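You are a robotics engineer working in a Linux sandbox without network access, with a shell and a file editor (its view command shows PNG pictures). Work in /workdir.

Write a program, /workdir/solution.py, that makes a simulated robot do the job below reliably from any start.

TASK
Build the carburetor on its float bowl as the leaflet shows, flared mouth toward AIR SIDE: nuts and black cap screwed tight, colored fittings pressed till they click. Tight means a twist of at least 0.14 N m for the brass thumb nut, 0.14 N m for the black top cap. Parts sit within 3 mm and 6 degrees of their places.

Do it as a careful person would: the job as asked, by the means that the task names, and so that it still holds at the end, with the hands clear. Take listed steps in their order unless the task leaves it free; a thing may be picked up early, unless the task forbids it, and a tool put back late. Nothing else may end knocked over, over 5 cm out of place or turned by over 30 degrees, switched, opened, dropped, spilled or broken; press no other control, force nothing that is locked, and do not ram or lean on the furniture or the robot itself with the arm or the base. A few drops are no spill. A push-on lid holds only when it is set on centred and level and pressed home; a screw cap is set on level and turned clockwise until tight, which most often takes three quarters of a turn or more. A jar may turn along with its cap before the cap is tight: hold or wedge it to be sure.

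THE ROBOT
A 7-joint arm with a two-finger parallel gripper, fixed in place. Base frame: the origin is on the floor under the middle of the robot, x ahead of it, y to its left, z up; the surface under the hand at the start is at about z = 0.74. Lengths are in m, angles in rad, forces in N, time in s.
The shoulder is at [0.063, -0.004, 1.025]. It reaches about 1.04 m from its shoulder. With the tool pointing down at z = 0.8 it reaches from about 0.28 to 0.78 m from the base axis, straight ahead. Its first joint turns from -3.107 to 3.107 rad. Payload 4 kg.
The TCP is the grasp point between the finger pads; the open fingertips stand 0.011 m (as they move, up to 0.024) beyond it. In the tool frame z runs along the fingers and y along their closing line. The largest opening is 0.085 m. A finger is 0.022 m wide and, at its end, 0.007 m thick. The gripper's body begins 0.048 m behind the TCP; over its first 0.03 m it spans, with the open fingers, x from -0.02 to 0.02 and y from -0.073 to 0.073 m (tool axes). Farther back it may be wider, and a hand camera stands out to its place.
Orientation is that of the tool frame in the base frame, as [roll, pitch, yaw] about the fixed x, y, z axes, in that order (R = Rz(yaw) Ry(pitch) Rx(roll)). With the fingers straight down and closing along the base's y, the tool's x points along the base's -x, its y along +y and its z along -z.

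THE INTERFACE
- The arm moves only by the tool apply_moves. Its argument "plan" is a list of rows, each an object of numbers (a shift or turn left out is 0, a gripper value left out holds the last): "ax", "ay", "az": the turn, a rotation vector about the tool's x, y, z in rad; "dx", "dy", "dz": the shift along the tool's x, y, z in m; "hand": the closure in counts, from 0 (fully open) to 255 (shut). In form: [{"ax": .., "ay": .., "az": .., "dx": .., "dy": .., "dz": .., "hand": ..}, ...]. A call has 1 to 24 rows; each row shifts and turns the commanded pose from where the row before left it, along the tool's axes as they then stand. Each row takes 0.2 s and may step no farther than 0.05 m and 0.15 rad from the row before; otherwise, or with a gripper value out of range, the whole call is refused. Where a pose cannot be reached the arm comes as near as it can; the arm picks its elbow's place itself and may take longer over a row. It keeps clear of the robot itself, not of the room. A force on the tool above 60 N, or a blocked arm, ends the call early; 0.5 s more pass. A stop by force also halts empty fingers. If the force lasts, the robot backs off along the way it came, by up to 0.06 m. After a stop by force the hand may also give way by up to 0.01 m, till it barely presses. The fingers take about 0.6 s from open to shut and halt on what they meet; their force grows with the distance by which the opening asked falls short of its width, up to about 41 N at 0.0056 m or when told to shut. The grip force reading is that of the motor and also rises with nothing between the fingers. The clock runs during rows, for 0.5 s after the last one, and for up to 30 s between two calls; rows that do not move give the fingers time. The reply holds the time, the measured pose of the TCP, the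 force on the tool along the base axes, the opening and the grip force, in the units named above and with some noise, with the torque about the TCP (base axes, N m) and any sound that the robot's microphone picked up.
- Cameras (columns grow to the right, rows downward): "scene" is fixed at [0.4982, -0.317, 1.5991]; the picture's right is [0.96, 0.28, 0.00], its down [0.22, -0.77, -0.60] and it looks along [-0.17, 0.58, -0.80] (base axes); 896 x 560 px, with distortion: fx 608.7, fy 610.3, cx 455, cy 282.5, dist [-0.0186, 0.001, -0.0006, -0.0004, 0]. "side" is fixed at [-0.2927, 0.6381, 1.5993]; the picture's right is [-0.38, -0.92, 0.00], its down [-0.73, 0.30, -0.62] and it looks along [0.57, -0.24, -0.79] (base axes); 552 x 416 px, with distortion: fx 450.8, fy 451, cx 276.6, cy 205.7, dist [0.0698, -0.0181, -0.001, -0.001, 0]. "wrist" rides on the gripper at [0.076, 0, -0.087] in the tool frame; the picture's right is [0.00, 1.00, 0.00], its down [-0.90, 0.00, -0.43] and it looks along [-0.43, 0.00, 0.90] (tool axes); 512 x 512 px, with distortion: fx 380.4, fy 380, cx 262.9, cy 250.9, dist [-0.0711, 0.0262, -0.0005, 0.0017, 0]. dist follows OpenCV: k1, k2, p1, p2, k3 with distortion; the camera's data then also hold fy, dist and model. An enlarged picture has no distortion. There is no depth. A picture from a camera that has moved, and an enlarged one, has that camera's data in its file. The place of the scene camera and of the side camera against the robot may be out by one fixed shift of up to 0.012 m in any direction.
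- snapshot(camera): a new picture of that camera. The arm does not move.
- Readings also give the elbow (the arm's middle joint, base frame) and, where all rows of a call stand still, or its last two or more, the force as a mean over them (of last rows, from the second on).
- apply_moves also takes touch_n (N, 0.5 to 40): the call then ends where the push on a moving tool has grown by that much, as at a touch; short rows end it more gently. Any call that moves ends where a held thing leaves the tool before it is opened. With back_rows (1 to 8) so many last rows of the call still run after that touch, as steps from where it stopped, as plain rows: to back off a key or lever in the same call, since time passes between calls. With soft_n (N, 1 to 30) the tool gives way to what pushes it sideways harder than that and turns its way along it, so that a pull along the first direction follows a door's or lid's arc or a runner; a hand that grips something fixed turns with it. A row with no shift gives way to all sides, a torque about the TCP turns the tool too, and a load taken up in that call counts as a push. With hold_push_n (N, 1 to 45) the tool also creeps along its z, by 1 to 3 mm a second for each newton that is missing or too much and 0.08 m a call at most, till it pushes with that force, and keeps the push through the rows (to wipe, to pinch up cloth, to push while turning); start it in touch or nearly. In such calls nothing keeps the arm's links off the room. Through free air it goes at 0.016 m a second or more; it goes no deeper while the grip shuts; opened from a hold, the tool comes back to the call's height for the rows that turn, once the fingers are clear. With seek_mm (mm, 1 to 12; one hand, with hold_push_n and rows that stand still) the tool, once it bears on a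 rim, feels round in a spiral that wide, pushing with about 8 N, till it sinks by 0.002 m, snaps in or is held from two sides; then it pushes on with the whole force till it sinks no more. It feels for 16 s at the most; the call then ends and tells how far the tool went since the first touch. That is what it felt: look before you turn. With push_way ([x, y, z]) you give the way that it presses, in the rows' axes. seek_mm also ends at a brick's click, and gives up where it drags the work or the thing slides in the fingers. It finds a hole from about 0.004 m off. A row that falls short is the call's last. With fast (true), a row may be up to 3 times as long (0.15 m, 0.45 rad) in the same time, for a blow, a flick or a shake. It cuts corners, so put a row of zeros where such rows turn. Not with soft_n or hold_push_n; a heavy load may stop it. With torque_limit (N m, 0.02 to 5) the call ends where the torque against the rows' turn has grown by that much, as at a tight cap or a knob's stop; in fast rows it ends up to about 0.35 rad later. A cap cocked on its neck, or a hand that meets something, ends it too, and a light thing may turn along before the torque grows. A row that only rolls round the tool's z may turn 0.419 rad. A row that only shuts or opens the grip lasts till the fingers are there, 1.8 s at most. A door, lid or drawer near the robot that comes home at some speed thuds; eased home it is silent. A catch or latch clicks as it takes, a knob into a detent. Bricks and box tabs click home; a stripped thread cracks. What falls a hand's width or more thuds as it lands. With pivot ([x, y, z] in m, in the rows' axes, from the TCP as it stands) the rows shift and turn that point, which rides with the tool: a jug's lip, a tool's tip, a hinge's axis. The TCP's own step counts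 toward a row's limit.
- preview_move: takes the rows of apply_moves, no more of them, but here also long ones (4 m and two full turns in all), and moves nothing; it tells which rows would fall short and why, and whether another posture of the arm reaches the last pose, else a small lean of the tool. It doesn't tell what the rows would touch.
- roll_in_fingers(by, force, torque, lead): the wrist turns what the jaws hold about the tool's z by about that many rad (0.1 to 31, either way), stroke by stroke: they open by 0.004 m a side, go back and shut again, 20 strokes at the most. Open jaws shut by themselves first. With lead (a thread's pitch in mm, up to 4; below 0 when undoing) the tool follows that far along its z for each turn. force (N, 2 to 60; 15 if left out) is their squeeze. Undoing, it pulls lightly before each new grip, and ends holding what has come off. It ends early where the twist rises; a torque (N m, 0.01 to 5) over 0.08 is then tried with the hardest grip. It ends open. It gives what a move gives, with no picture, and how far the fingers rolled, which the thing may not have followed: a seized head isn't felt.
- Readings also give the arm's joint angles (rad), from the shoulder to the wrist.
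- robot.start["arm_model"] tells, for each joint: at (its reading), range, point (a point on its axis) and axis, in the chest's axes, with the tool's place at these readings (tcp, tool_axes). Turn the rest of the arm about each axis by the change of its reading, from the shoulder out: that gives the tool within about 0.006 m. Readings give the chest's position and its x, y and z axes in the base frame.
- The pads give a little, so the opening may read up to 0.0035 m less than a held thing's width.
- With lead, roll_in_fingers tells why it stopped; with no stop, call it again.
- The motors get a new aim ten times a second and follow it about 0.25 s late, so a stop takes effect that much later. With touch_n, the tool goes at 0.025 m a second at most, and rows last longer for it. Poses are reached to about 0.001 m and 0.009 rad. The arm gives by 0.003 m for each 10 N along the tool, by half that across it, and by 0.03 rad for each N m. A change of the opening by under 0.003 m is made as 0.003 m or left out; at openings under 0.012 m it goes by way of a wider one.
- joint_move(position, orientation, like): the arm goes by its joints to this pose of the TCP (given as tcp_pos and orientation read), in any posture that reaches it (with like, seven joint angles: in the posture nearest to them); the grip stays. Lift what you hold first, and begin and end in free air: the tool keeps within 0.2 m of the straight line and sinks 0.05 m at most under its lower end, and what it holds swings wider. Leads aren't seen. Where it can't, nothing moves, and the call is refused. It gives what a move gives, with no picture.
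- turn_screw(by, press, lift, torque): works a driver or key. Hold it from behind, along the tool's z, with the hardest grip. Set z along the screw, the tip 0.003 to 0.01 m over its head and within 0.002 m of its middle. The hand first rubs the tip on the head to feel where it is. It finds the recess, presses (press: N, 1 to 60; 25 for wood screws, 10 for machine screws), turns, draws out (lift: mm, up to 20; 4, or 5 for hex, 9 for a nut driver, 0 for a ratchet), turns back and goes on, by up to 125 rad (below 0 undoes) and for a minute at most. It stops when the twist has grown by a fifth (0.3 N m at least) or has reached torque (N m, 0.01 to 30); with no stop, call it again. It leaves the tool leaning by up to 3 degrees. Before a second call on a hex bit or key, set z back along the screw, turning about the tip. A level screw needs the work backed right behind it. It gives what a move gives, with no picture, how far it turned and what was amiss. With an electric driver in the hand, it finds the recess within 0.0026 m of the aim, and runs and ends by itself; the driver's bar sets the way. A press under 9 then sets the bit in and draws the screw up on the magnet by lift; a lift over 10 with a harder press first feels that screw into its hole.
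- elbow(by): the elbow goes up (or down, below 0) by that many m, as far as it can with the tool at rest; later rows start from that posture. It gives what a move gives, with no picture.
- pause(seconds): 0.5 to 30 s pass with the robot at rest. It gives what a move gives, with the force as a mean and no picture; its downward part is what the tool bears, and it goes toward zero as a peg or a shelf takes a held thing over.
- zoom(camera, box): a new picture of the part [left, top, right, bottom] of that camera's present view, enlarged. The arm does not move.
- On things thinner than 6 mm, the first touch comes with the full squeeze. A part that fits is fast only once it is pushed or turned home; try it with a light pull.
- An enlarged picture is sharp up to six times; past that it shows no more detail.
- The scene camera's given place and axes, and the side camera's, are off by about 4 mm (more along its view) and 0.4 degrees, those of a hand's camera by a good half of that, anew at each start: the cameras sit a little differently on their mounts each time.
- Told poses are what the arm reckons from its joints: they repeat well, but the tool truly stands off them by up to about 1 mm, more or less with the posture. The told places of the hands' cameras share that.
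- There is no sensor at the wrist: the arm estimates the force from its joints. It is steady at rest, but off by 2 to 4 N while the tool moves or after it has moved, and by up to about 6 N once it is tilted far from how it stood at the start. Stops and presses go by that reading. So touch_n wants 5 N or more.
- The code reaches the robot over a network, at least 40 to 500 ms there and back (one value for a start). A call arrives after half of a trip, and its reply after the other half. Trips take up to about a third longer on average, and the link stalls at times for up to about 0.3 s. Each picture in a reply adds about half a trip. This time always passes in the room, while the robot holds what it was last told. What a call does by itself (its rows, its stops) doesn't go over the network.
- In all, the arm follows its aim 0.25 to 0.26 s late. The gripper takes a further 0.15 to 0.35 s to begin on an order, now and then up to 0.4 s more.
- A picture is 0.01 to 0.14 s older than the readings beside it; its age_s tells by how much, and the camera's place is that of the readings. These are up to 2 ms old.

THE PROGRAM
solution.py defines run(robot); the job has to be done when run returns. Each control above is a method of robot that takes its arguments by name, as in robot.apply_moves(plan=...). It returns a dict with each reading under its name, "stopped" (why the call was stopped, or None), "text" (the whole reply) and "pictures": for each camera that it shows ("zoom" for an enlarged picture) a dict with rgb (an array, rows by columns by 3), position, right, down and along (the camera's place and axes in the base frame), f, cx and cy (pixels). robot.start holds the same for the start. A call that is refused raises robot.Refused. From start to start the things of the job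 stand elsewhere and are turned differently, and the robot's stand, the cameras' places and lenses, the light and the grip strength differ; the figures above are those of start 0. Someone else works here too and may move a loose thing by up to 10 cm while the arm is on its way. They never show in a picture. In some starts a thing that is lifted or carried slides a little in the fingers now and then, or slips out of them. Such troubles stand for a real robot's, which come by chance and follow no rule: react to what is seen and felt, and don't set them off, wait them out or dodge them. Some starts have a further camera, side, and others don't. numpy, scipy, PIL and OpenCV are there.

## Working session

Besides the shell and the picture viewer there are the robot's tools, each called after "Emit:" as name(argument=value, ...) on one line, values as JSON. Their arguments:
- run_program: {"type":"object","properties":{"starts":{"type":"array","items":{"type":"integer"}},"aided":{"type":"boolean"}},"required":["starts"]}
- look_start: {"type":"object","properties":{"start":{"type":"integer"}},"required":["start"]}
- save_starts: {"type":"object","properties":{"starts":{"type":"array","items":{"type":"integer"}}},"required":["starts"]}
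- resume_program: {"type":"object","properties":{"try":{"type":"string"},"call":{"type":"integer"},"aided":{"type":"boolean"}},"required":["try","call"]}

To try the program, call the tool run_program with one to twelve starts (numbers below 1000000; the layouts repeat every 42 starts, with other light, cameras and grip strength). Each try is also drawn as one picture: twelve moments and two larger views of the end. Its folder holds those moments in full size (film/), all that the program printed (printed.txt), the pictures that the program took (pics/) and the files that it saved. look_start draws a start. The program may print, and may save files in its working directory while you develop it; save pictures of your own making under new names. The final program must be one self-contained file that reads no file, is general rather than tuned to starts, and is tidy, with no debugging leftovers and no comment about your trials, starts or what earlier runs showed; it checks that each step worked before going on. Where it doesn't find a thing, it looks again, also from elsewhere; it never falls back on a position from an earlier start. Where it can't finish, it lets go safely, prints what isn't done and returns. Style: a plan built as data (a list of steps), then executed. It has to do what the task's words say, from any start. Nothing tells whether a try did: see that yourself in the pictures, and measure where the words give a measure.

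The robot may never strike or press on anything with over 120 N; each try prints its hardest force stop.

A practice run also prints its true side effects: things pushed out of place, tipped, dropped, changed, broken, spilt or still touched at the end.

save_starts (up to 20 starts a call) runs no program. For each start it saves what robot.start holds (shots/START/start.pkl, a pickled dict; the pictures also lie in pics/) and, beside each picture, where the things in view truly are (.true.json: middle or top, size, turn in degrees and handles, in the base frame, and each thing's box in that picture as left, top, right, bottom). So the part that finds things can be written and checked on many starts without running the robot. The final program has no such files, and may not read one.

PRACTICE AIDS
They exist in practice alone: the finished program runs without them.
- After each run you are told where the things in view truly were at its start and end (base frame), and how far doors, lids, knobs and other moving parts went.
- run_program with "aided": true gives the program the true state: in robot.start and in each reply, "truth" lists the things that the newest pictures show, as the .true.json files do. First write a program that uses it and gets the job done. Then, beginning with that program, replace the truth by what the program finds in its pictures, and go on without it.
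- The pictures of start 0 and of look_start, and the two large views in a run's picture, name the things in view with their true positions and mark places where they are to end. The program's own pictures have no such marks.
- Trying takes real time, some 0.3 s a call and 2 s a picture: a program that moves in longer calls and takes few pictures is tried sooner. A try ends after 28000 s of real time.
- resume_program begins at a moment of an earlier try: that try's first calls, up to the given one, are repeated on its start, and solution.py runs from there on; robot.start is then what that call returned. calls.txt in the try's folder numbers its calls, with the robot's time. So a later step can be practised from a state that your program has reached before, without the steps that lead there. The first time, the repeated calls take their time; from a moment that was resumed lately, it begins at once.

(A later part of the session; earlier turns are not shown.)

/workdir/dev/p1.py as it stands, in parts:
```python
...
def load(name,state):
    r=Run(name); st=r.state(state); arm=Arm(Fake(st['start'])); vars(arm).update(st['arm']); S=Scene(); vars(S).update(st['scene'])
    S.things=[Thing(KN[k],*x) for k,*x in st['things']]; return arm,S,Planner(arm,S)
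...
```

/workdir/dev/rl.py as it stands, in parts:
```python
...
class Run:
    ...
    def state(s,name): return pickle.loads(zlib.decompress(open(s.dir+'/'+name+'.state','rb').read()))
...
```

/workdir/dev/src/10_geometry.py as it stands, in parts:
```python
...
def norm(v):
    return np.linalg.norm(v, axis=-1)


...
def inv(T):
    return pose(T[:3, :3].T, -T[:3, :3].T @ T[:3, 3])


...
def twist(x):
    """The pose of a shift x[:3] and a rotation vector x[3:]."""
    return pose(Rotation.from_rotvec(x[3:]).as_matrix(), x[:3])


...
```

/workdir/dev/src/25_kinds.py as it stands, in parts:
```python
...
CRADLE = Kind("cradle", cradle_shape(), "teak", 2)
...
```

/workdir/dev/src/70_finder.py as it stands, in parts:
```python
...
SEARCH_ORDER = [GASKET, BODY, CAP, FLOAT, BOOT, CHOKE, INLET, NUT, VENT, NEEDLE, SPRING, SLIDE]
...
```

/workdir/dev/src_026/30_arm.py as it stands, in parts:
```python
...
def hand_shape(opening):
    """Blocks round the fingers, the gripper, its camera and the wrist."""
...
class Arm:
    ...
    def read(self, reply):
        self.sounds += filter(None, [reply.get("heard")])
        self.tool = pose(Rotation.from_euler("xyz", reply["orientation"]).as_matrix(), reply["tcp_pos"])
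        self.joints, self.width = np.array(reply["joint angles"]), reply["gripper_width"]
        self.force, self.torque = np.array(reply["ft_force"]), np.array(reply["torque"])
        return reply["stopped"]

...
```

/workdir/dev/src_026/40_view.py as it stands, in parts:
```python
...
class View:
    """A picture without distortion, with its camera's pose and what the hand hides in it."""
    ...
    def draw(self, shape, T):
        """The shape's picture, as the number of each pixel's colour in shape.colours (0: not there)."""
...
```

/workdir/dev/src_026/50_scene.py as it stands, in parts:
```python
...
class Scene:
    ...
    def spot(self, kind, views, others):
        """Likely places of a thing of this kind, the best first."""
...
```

View /workdir/dev/a.png

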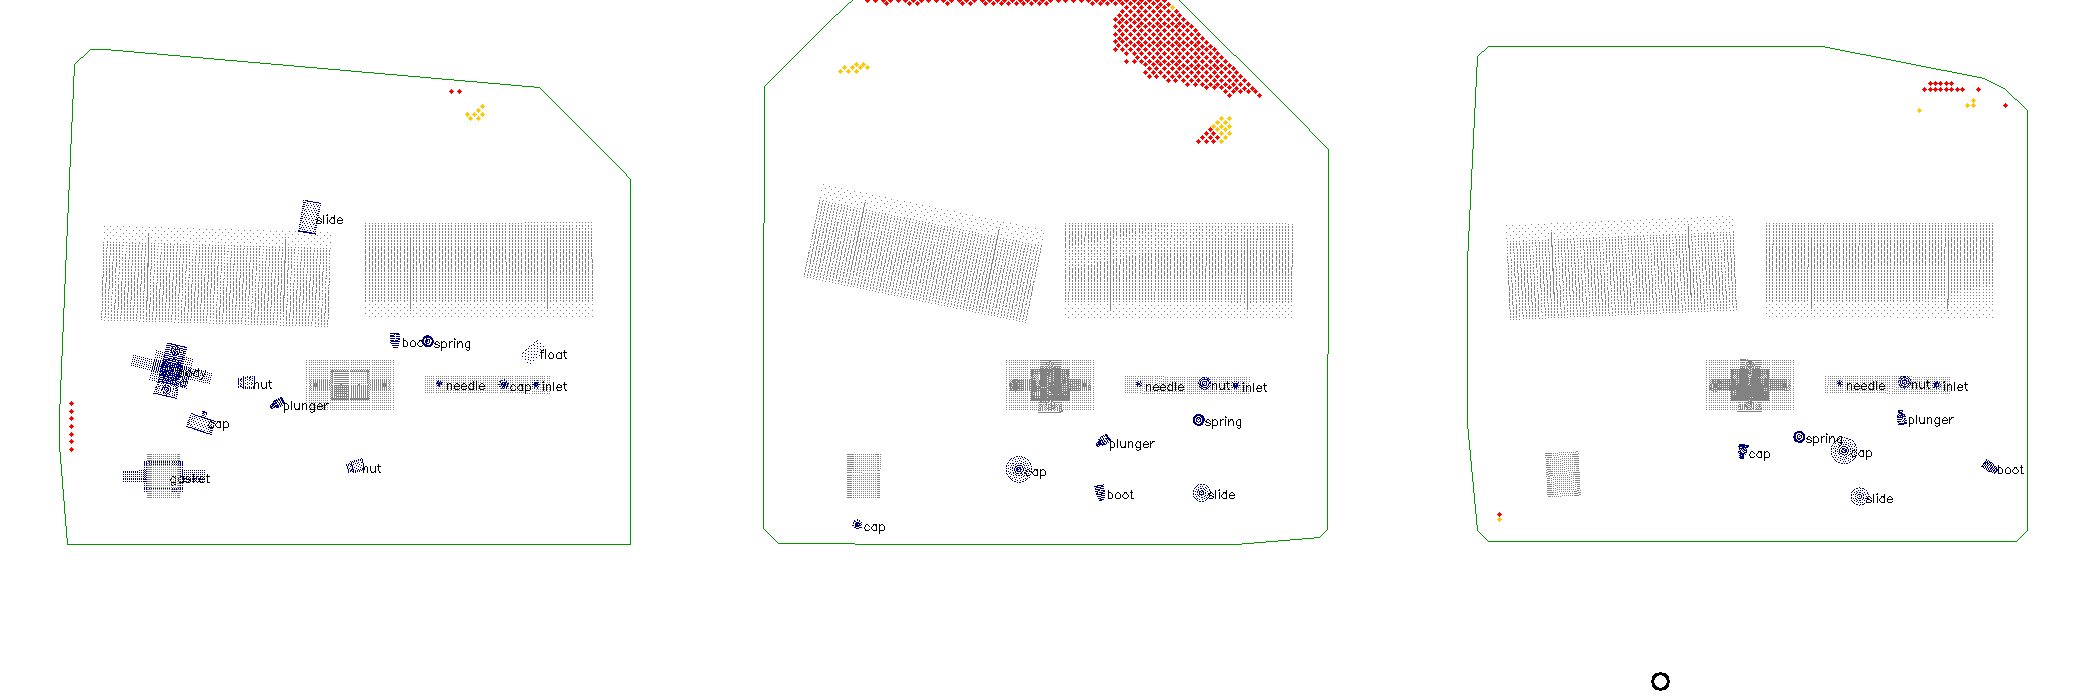

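```bash
cd /workdir; cat > dev/s2.py <<'E'
"survey views of a run, with the truth"
import sys,time; exec(open('/workdir/dev/p1.py').read().split("if __name__")[0])
def truth_of(s):
    seen={}
    for f in glob.glob(f'/workdir/shots/{s}/pics/*.true.json'):
        j=json.load(open(f))
        for t in (j if isinstance(j,list) else j.get('things',[])): seen[(t['name'],tuple(t['centre']))]=t
    return list(seen.values())
def short(n): return 'topcap' if 'top cap' in n else 'vent' if 'vent' in n else 'choke' if 'choke' in n else n.split()[-1]
def survey_views(name):
    r=Run(name); st=r.state('step00'); arm,S,P=load(name,'step00'); views=[]
    for f in sorted(glob.glob(r.dir+'/pics/*_wrist.png'))[1:10]:
        j=json.load(open(f[:-3]+'json')); j['rgb']=cv2.imread(f)[:,:,::-1].copy(); v=View(j)
        v.pose=v.told@twist(st['cam']['error']); v.tool=v.told@inv(st['cam']['told']); v.blind|=v.draw(hand_shape(.085),v.tool)>0; v.tone=st['cam']['tone']; views.append(v)
    S.things=[t for t in S.things if not t.loose and t.kind is not CRADLE]
    return S,views,truth_of(int(name.split('start')[1]))
def who(t,truth):
    x=min(truth,key=lambda x:norm((t.middle-x['centre'])[:2])); return short(x['name']) if norm((t.middle-x['centre'])[:2])<.025 else '-'
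if __name__=='__main__':
  for name in sys.argv[1:]:
    S,views,truth=survey_views(name); t0=time.time(); out={}
    for kind in SEARCH_ORDER:
        c=S.spot(kind,views,S.things); out[kind.name]=[(t.pose,t.score,who(t,truth)) for t in c]
    pickle.dump(out,open('/workdir/dev/cand_%s.pkl'%name,'wb')); print(name,'%.0fs'%(time.time()-t0),flush=True)
E
cd dev; A=$(ls ../runs | grep ^030); B=$(ls ../runs | grep ^026); (OMP_NUM_THREADS=1 python3 s2.py $A > o1.txt 2>&1 & OMP_NUM_THREADS=1 python3 s2.py $B > o2.txt 2>&1; wait); cat o1.txt o2.txt | tr '\n' ' '
```

```text
030_start12 31s 030_start15 33s 030_start16 30s 030_start17 30s 030_start18 31s 030_start19 30s 030_start20 31s 030_start21 29s 030_start22 28s 030_start26 30s 030_start27 26s 030_start7 28s 026_start1 33s 026_start10 34s 026_start11 29s 026_start13 27s 026_start14 33s 026_start2 37s 026_start3 32s 026_start4 29s 026_start5 30s 026_start6 26s 026_start8 27s 026_start9 27s 
```

```bash
cd /workdir/dev; cat > s3.py <<'E'
import pickle,glob,numpy as np
def short(n): return 'topcap' if 'top cap' in n else 'vent' if 'vent' in n else 'choke' if 'choke' in n else n.split()[-1]
rows={}
for f in sorted(glob.glob('cand_*.pkl')):
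    d=pickle.load(open(f,'rb')); s=f.split('start')[1][:-4]
    for k,c in d.items():
        k=short(k); n=2 if k in('nut','float') else 1; true=[]
        for T,sc,w in c:
            if w==k and all(np.linalg.norm(T[:3,3]-U[:3,3])>.045 for U,_ in true): true.append((T,sc))
        t=true[n-1][1] if len(true)>=n else 0
        bad=max([(sc,w) for T,sc,w in c if w!=k],default=(0,''))
        rows.setdefault(k,[]).append((t,bad,s))
for k,r in rows.items():
    print(k,'true',' '.join('%d'%(100*x) for x in sorted(t for t,_,_ in r)))
    print('    close:',' '.join('%s:%d/%d%s'%(s,100*t,100*b[0],b[1]) for t,b,s in r if b[0]>t-.06))
E
python3 s3.py
```

```text
gasket true 63 63 63 66 66 66 67 67 68 68 68 68 68 69 69 69 70 71 71 71 71 72 72 72
    close: 
body true 75 75 78 80 80 81 82 82 82 82 83 84 84 85 85 85 86 86 88 88 89 89 89 90
    close: 
topcap true 60 72 75 79 79 80 80 80 81 81 82 82 82 83 83 83 83 84 84 85 85 86 88 89
    close: 10:80/75float 2:83/77float 4:72/70float 18:79/73float 22:60/72float 26:75/71float
float true 78 78 81 82 82 82 83 84 84 84 84 85 85 85 86 86 86 86 87 87 88 89 89 89
    close: 
boot true 62 68 70 73 75 75 77 77 78 79 80 81 81 81 82 82 82 83 83 83 84 85 85 88
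    close: 
choke true 69 73 74 76 76 76 76 77 77 78 78 78 78 78 78 79 79 79 80 80 80 81 81 82
    close: 
inlet true 67 71 72 73 73 73 74 74 75 76 76 77 77 77 77 78 78 79 79 81 81 81 81 81
    close: 1:71/67- 2:73/68- 12:67/64- 21:72/69-
nut true 74 74 79 79 79 82 84 85 85 85 85 86 86 87 88 88 88 88 89 89 89 90 90 90
    close: 18:74/70vent 27:74/69vent
vent true 82 83 84 85 85 86 86 86 87 87 87 87 87 87 87 88 88 89 89 90 90 91 91 92
    close: 
needle true 54 56 58 59 61 63 64 64 64 64 65 65 65 65 65 66 66 67 68 69 70 71 72 73
    close: 
spring true 68 69 70 72 72 73 74 74 74 74 76 77 77 78 78 79 80 81 82 82 83 84 84 85
    close: 1:72/70- 10:74/76- 11:74/76- 13:68/79- 4:72/80- 5:82/77- 8:77/73- 9:74/72- 12:78/73- 15:84/82- 16:73/77- 17:76/72- 18:79/76- 19:77/76- 21:70/68- 26:69/72float
slide true 0 84 86 88 89 89 90 90 90 90 90 91 91 91 91 91 91 91 92 92 93 93 93 94
    close: 19:84/83boot 22:0/72- 7:89/85nut
```

```bash
cd /workdir; echo 21; awk '/^== 13 /,0' runs/030_start21/log.txt | cut -c1-190 | head -32; echo 16; awk '/^== 11 /,/^== 12/' runs/030_start16/log.txt | grep -v "^  " | cut -c1-150 | head -12;  echo 26; awk '/^== 13 /,0' runs/030_start26/log.txt | grep -v "^  " | cut -c1-130 | head -36
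```

```text
21
== 13 red boot on the cap call 1007 cpu 117 wall 2217
  1008 joint {} z=170.3 F=[ 4.5 -0.8  0.1] tz=-0.090 w=56.0 g=2 the arm was blocked (hand on something outside) {'stops so far': 1}
# trouble the arm was stopped: the arm was blocked (hand on something outside); the commanded pose is now the measured one
  1009 apply {'n': 5} z=213.4 F=[-0.5 -0.3 -0.2] tz=0.080 w=55.7 g=0  {'stops so far': 1}
  1010 joint {} z=118.0 F=[ 0.  -0.6  0.1] tz=0.190 w=55.7 g=0  {'stops so far': 1}
  1011 joint {} z=102.3 F=[-0.1 -0.2 -0.5] tz=0.160 w=55.7 g=0  {'stops so far': 1}
  1013 joint {} z=98.7 F=[ 0.1 -1.4  0.4] tz=0.210 w=55.7 g=0  {'stops so far': 1}
# examine red cable boot [(0.83, 0.95, 0.0), (0.13, 0.22, 1.0), (0.84, 0.96, 0.0), (0.27, 0.35, 0.0), (0.32, 0.42, -0.0)]
# grasp (16, -90, 16.0, 4, 0) 0
  1015 apply {'n': 1, 'hand': 174} z=98.7 F=[ 0.2 -1.5  0.7] tz=0.210 w=26.7 g=0  {'stops so far': 1}
  1016 joint {} z=93.0 F=[ 0.1 -0.1  1.4] tz=0.180 w=26.7 g=0  {'stops so far': 1}
# confirm 0.89 [ 0.2  0.2 -0. ]
  1018 apply {'n': 2} z=65.9 F=[-0.3 -0.6  0.2] tz=0.150 w=26.7 g=0  {'stops so far': 1}
  1019 apply {'touch_n': 6, 'n': 13} z=28.0 F=[-0.2 -0.3  0.1] tz=0.210 w=26.7 g=0  {'stops so far': 1}
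# confirm 0.85 [-0.1  0.3 -0. ]
# off [0.  0.4 0.2]
  1021 apply {'n': 1, 'hand': 231} z=28.0 F=[-0.4 -0.6  0.1] tz=0.220 w=15.9 g=32  {'stops so far': 1}
  1022 apply {'n': 2} z=38.1 F=[ 0.2  0.3 -0.2] tz=0.120 w=15.9 g=31  {'stops so far': 1}
  1023 apply {'n': 6} z=72.7 F=[-1.  -0.4 -0.5] tz=0.030 w=15.9 g=32  {'stops so far': 1}
# hold 0.81 [-0.1 -0.4  0.1  0.   0.2 -0. ]
#   err [-0.7 -1.7 -1.1] tilt 90/90 
  1025 joint {} z=127.9 F=[-1.1 -0.9  0.5] tz=0.040 w=15.9 g=32  {'stops so far': 1}
  1026 joint {} z=127.5 F=[-0.4 -0.2  0.7] tz=0.030 w=15.9 g=32  {'stops so far': 1}
  1027 joint {} z=41.9 F=[-0.3 -0.3  0.3] tz=0.210 w=15.9 g=32  {'stops so far': 1}
# hold 0.84 [-0.1 -0.4  0.   0.   0.2 -0. ]
#   err [-0.7  0.1 -0.2] tilt 90/90 
  1029 apply {'n': 3} z=31.7 F=[ 0.7 -0.5  0.6] tz=0.100 w=15.9 g=31  {'stops so far': 1}
# hold 0.88 [ 0.1 -0.4  0.1  0.  -0.2  0. ]
#   err [-0.5 -0.3 -0.3] tilt 91/90 
  1031 apply {'n': 1} z=29.0 F=[-0.3 -1.1  0.2] tz=0.170 w=15.9 g=32  {'stops so far': 1}
  1032 apply {'touch_n': 6, 'n': 3} z=27.9 F=[-0.6 -0.9  1.1] tz=0.160 w=15.9 g=31 stopped in row 3: TOUCH {'stops so far': 1}
# over 0.50
16
== 11 spring in the slide call 781 cpu 92 wall 1584
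# examine slide spring [(0.0, 0.09, 0.0), (0.0, 0.09, 1.0), (0.0, 0.07, -0.0), (0.0, 0.1, 0.0), (0.0, 0.08, -0.0)]
# examine slide spring [(0.89, 1.0, 1.0), (0.89, 1.0, 1.0), (0.5, 0.7, -0.0), (0.46, 0.64, -0.0)]
# grasp (20, 0, 13.0, 0, 0) 0
# confirm 1.00 [-0.2 -0.1  0. ]
# confirm 0.99 [ 0.1 -0.1  0. ]
# off [-0.   0.6 -0.2]
# hold 0.99 [ 0.  -0.2 -0.1  0.2 -0.   0. ]
#   err [-0.5 -1.  -1.5] tilt 1/0 
# trouble no free way for the hand
# hold 0.98 [ 0.2 -0.4 -0.  -0.1 -0.4 -0. ]
#   err [-0.7 -0.5 -1.4] tilt 0/1 
26
== 13 red boot on the cap call 863 cpu 108 wall 1904
# examine red cable boot [(0.81, 0.99, 0.0), (0.23, 0.39, 1.0), (0.8, 0.98, 0.0), (0.42, 0.58, 0.0), (0.42, 0.58, -0.0)]
# grasp () 0.01
# confirm 0.99 [-0.2  0.  -0. ]
# confirm 0.99 [-0.2  0.4 -0. ]
# off [ 0.2 -0.3 -0.6]
# hold 0.97 [ 0.3  0.2  0.3 -0.2 -0.5  0.1]
#   err [-0.2 -0.1 -1.2] tilt 90/90 
# hold 0.97 [ 0.3  0.2  0.3 -0.2 -0.6  0.1]
#   err [-0.6  2.8 -1.4] tilt 90/90 !!
# hold 0.97 [ 0.3  0.2  0.3 -0.2 -0.6  0.1]
#   err [-0.9  2.7 -1. ] tilt 90/90 !!
# over 0.43
# examine red cable boot [(0.88, 1.0, 0.0), (0.17, 0.28, 1.0), (0.87, 1.0, -0.0), (0.4, 0.53, 0.0), (0.41, 0.53, -0.0)]
# grasp (16, -60, 7.0, 0, 0) 0
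# confirm 0.93 [ 0.1 -0.1 -0. ]
# confirm 0.86 [-0.1 -0.4 -0. ]
# off [ 1.2  0.3 -0.5]
# hold 0.84 [ 0.1  0.4  0.  -0.1 -0.3 -0.1]
#   err [-0.7  1.4 -0.7] tilt 90/90 
# hold 1.00 [ 0.3  0.3 -0.1 -0.1 -0.5 -0.1]
#   err [ 0.6 -0.  -1.3] tilt 1/1 
# onto 0.49 [-0.2 -0.1 -0. ]
# hold 0.97 [ 0.3  0.3 -0.1 -0.1 -0.5 -0.2]
#   err [ 0.4  0.7 -1.1] tilt 1/0 
# onto 0.60 [ 0.  -0.2  0. ]
# over 9.21
# over 9.24
# hold 0.91 [ 0.2  0.4 -0.1 -0.1 -0.3 -0.2]
#   err [ 0.1  0.  -0.9] tilt 1/1 
# over 8.18
# over 7.98
# hold 0.92 [ 0.2  0.4 -0.1 -0.1 -0.4 -0.2]
#   err [ 0.   0.3 -1.6] tilt 1/0 
# over 10.67
# over 10.42
```

```bash
cd /workdir; echo 21; grep -B14 -A2 "^== 13" runs/030_start21/log.txt | cut -c1-150; echo 26; awk '/^== 12 /,0' runs/030_start26/log.txt | grep -E "^# (onto|check|truth|trouble|grasp)|^==" | cut -c1-130; awk '/^== 13 /,0' runs/030_start26/log.txt | grep -E "^# over" | awk '{printf "%s ",$3}'; echo; for s in 7 12 15 16 17 20 21 26 27; do awk '/^== 13 /,0' runs/030_start$s/log.txt | grep -E "^# (onto|over)" | tail -4 | tr '\n' ' ' | cut -c1-150; echo; done; python3 dev/p1.py 030_start16:step11 030_start21:step13
```

```text
21
  997 apply {'torque_limit': 0.4, 'n': 18} z=157.9 F=[-0.2  0.9  1.1] tz=0.010 w=48.1 g=21 stopped in row 3: the torque grew by the amount asked 
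  998 apply {'n': 1} z=157.8 F=[ 0.5 -0.2  1.9] tz=0.360 w=48.1 g=18  
  999 apply {'n': 1} z=157.8 F=[ 0.2 -0.3  0.7] tz=0.480 w=47.6 g=17  
  1000 apply {'n': 1} z=158.2 F=[-1.7  0.9  1.3] tz=0.510 w=47.6 g=17  
  1001 apply {'n': 1, 'hand': 91} z=158.7 F=[-0.6 -0.5  0.8] tz=0.110 w=54.8 g=0  
  1002 apply {'n': 1} z=158.6 F=[-1.1  0.1  0.3] tz=0.100 w=54.8 g=0  
  1003 apply {'n': 1} z=158.7 F=[-1.1 -0.8  0.4] tz=0.080 w=54.8 g=0  
  1004 apply {'n': 1} z=158.8 F=[-0.7 -0.2  0.1] tz=0.130 w=54.8 g=0  
# twist 0.35 [36. 48. 51. 10.  8. 13.]
  1005 apply {'n': 1, 'hand': 88} z=158.8 F=[-0.7  0.   0.3] tz=0.130 w=54.8 g=0  
  1006 apply {'n': 6} z=204.2 F=[-0.2  0.3 -0.4] tz=0.030 w=54.8 g=0  
# check 0.92 [-1.  -0.3  0.8 -0.   0.1 -0. ]
# truth black top cap [-0.1 -0.5] z [124, 159] tilt 0
# truth yellow vent cap [ -0.4 -38.5] z [106, 131] tilt 0
== 13 red boot on the cap call 1007 cpu 117 wall 2217
  1008 joint {} z=170.3 F=[ 4.5 -0.8  0.1] tz=-0.090 w=56.0 g=2 the arm was blocked (hand on something outside) {'stops so far': 1}
# trouble the arm was stopped: the arm was blocked (hand on something outside); the commanded pose is now the measured one
26
== 12 black cap on the tower call 790 cpu 105 wall 1637
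# grasp (48, 0, 13.0, 0, 0) 0
# onto 0.73 [-0.2  0.1 -0. ]
# onto 0.74 [0.1 0.3 0. ]
# check 0.99 [0.2 0.1 0.1 0.1 0.6 0. ]
# truth black top cap [-0.3  0. ] z [124, 159] tilt 0
# truth yellow vent cap [  0.  -38.1] z [106, 131] tilt 0
== 13 red boot on the cap call 863 cpu 108 wall 1904
# grasp () 0.01
# grasp (16, -60, 7.0, 0, 0) 0
# onto 0.49 [-0.2 -0.1 -0. ]
# onto 0.60 [ 0.  -0.2  0. ]
# trouble the red cable boot does not go into its place
# grasp (16, -60, 7.0, 0, 0) 0
# onto 0.71 [ 0.  -0.5  0. ]
# onto 0.69 [ 0.4 -0.4  0.1]
# check 0.93 [-0.2 -0.3  1.1  0.1 -0.7  0. ]
# truth red cable boot [-0.3  0. ] z [150, 177] tilt 0
0.43 9.21 9.24 8.18 7.98 10.67 10.42 9.49 9.38 9.36 9.26 9.06 8.99 10.34 10.40 10.52 10.10 9.76 9.53 10.18 10.13 10.02 10.04 9.95 9.25 9.57 9.53 10.18 10.30 10.64 10.91 0.30 9.44 3.68 
# over 0.25 # onto 0.78 [-0.1  0.3 -0. ] # onto 0.86 [-0.1  0.7 -0.1] # over 4.26 

# over 8.19 # over 8.19 # over 8.62 # over 4.25 

# over 7.53 # over 7.31 # over 7.30 # over 5.76 

# onto 0.81 [-0.9  0.1 -0.1] # onto 0.79 [-0.2  0.1 -0. ] # over 9.49 # over 4.70 

# onto 0.99 [ 0.4 -0.5  0. ] # onto 0.95 [ 0.4 -0.6  0. ] # over 4.74 

# onto 0.14 [ 0.1 -0.1 -0. ] # over 8.97 # over 8.82 # over 5.24 

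# onto 0.62 [0.5 0.  0. ] # onto 0.69 [0.2 0.2 0. ] # over 7.86 # over 5.72 

# onto 0.71 [ 0.  -0.5  0. ] # onto 0.69 [ 0.4 -0.4  0.1] # over 9.44 # over 3.68 

# over 1.56 # onto 0.56 [-0.2  0.   0. ] # onto 0.51 [ 0.1 -0.2 -0. ] # over 3.31 
```

View /workdir/dev/a.png

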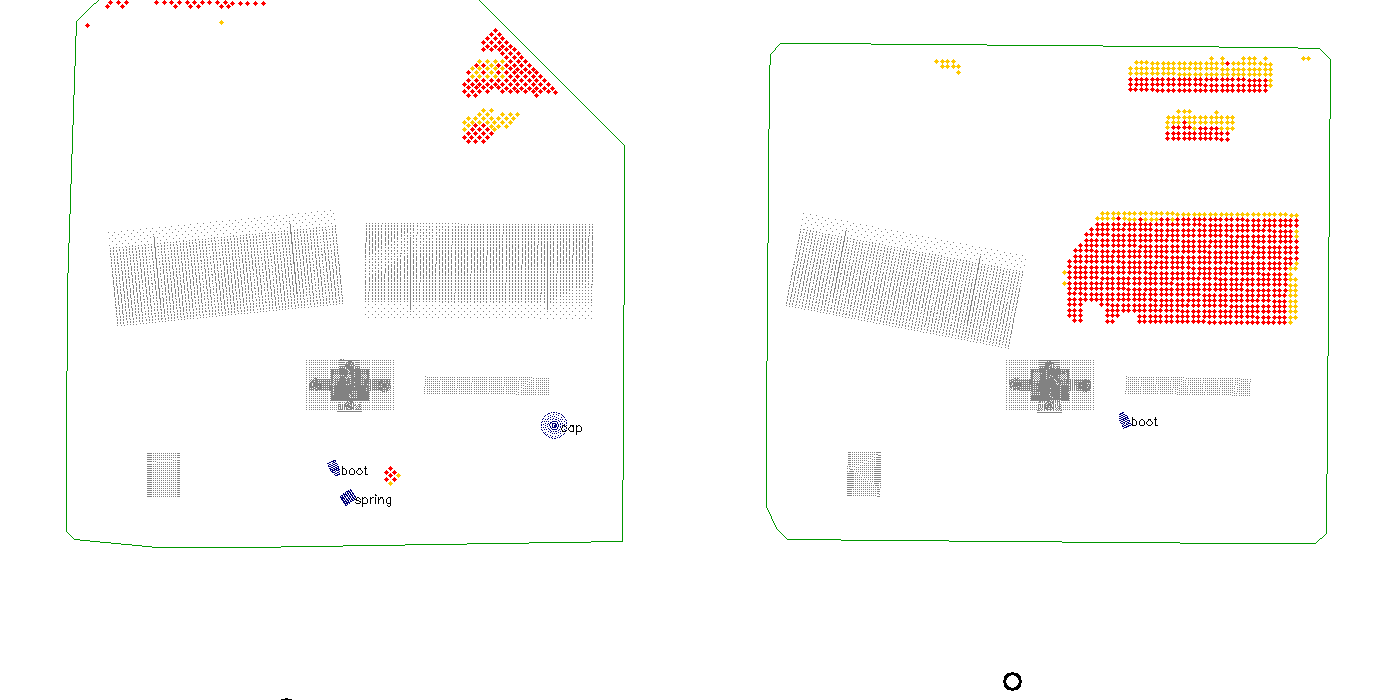

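```bash
cd /workdir; grep -E "^ *(1006|1007|1008|1009|1010|1011) " runs/030_start21/calls.txt | cut -c1-400; awk '/^== 13 /,0' runs/030_start26/log.txt | awk '/# onto 0.60/,0' | grep -v "err" | head -34 | cut -c1-120
```

```text
1006 2086.8 s apply_moves
1007 2087.1 s zoom
1008 2091.2 s joint_move
1009 2092.9 s apply_moves
1010 2095.0 s joint_move
1011 2096.2 s joint_move
# onto 0.60 [ 0.  -0.2  0. ]
  912 apply {'n': 1} z=178.3 F=[-1.2 -0.2 -0.9] tz=-0.080 w=16.0 g=40  
  913 apply {'touch_n': 6, 'n': 6} z=175.1 F=[-0.4  0.2  0.8] tz=-0.140 w=16.0 g=41 stopped in row 6: TOUCH 
# over 9.21
  914 apply {'touch_n': 12, 'n': 3} z=175.0 F=[-0.4 -2.6  6.7] tz=-0.090 w=16.0 g=40  
# over 9.24
  915 apply {'n': 1} z=172.8 F=[ 0.5 -2.8 -1.5] tz=-0.240 w=16.0 g=40  
# hold 0.91 [ 0.2  0.4 -0.1 -0.1 -0.3 -0.2]
  917 apply {'n': 1} z=174.0 F=[ 0.8 -4.8 -3.1] tz=-0.350 w=16.0 g=40  
  918 apply {'touch_n': 6, 'n': 2} z=174.0 F=[-0.2 -5.4  0.8] tz=-0.380 w=16.0 g=41  
# over 8.18
  919 apply {'touch_n': 12, 'n': 1} z=173.8 F=[-0.2 -5.3  0.7] tz=-0.370 w=16.0 g=40  
# over 7.98
  920 apply {'n': 1} z=174.2 F=[ 1.  -4.4 -4.3] tz=-0.370 w=16.0 g=41  
# hold 0.92 [ 0.2  0.4 -0.1 -0.1 -0.4 -0.2]
  922 apply {'n': 1} z=176.8 F=[-0.4 -0.5  0.3] tz=-0.150 w=16.0 g=40  
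  923 apply {'n': 1} z=179.6 F=[1.2 0.6 0. ] tz=-0.540 w=16.0 g=40  
  924 apply {'touch_n': 6, 'n': 4} z=176.6 F=[ 0.2 -0.5  1.7] tz=-0.300 w=16.0 g=41 stopped in row 4: TOUCH 
# over 10.67
  925 apply {'touch_n': 12, 'n': 4} z=176.2 F=[-0.5 -1.9  9.7] tz=-0.460 w=16.0 g=41  
# over 10.42
  926 apply {'n': 1} z=176.2 F=[ 0.5 -1.2  4.5] tz=-0.400 w=16.0 g=40  
# hold 0.90 [ 0.3  0.4 -0.1 -0.1 -0.5 -0.2]
  928 apply {'n': 1} z=175.9 F=[ 1.1 -0.1  3.5] tz=-0.160 w=16.0 g=40  
  929 apply {'n': 1} z=175.7 F=[ 2.5 -0.3  4.4] tz=-0.200 w=16.0 g=40  
  930 apply {'touch_n': 6, 'n': 4} z=175.2 F=[ 1.6 -2.1  2.9] tz=-0.230 w=16.0 g=40 stopped in row 4: TOUCH 
# over 9.49
  931 apply {'touch_n': 12, 'n': 3} z=175.3 F=[ 3.3 -1.1  7.6] tz=-0.560 w=16.0 g=41  
# over 9.38
  932 apply {'n': 1} z=175.3 F=[ 3.1 -2.   3.9] tz=-0.550 w=16.0 g=41  
# hold 0.90 [ 0.2  0.4 -0.1 -0.1 -0.3 -0.2]
  934 apply {'n': 1} z=175.5 F=[ 3.2 -1.4  2.2] tz=-0.550 w=16.0 g=40  
  935 apply {'n': 1} z=175.7 F=[ 2.4 -0.8  2. ] tz=-0.530 w=16.0 g=40  
  936 apply {'touch_n': 6, 'n': 3} z=175.3 F=[0.8 1.7 2.6] tz=-0.470 w=16.0 g=40 stopped in row 3: TOUCH 
```

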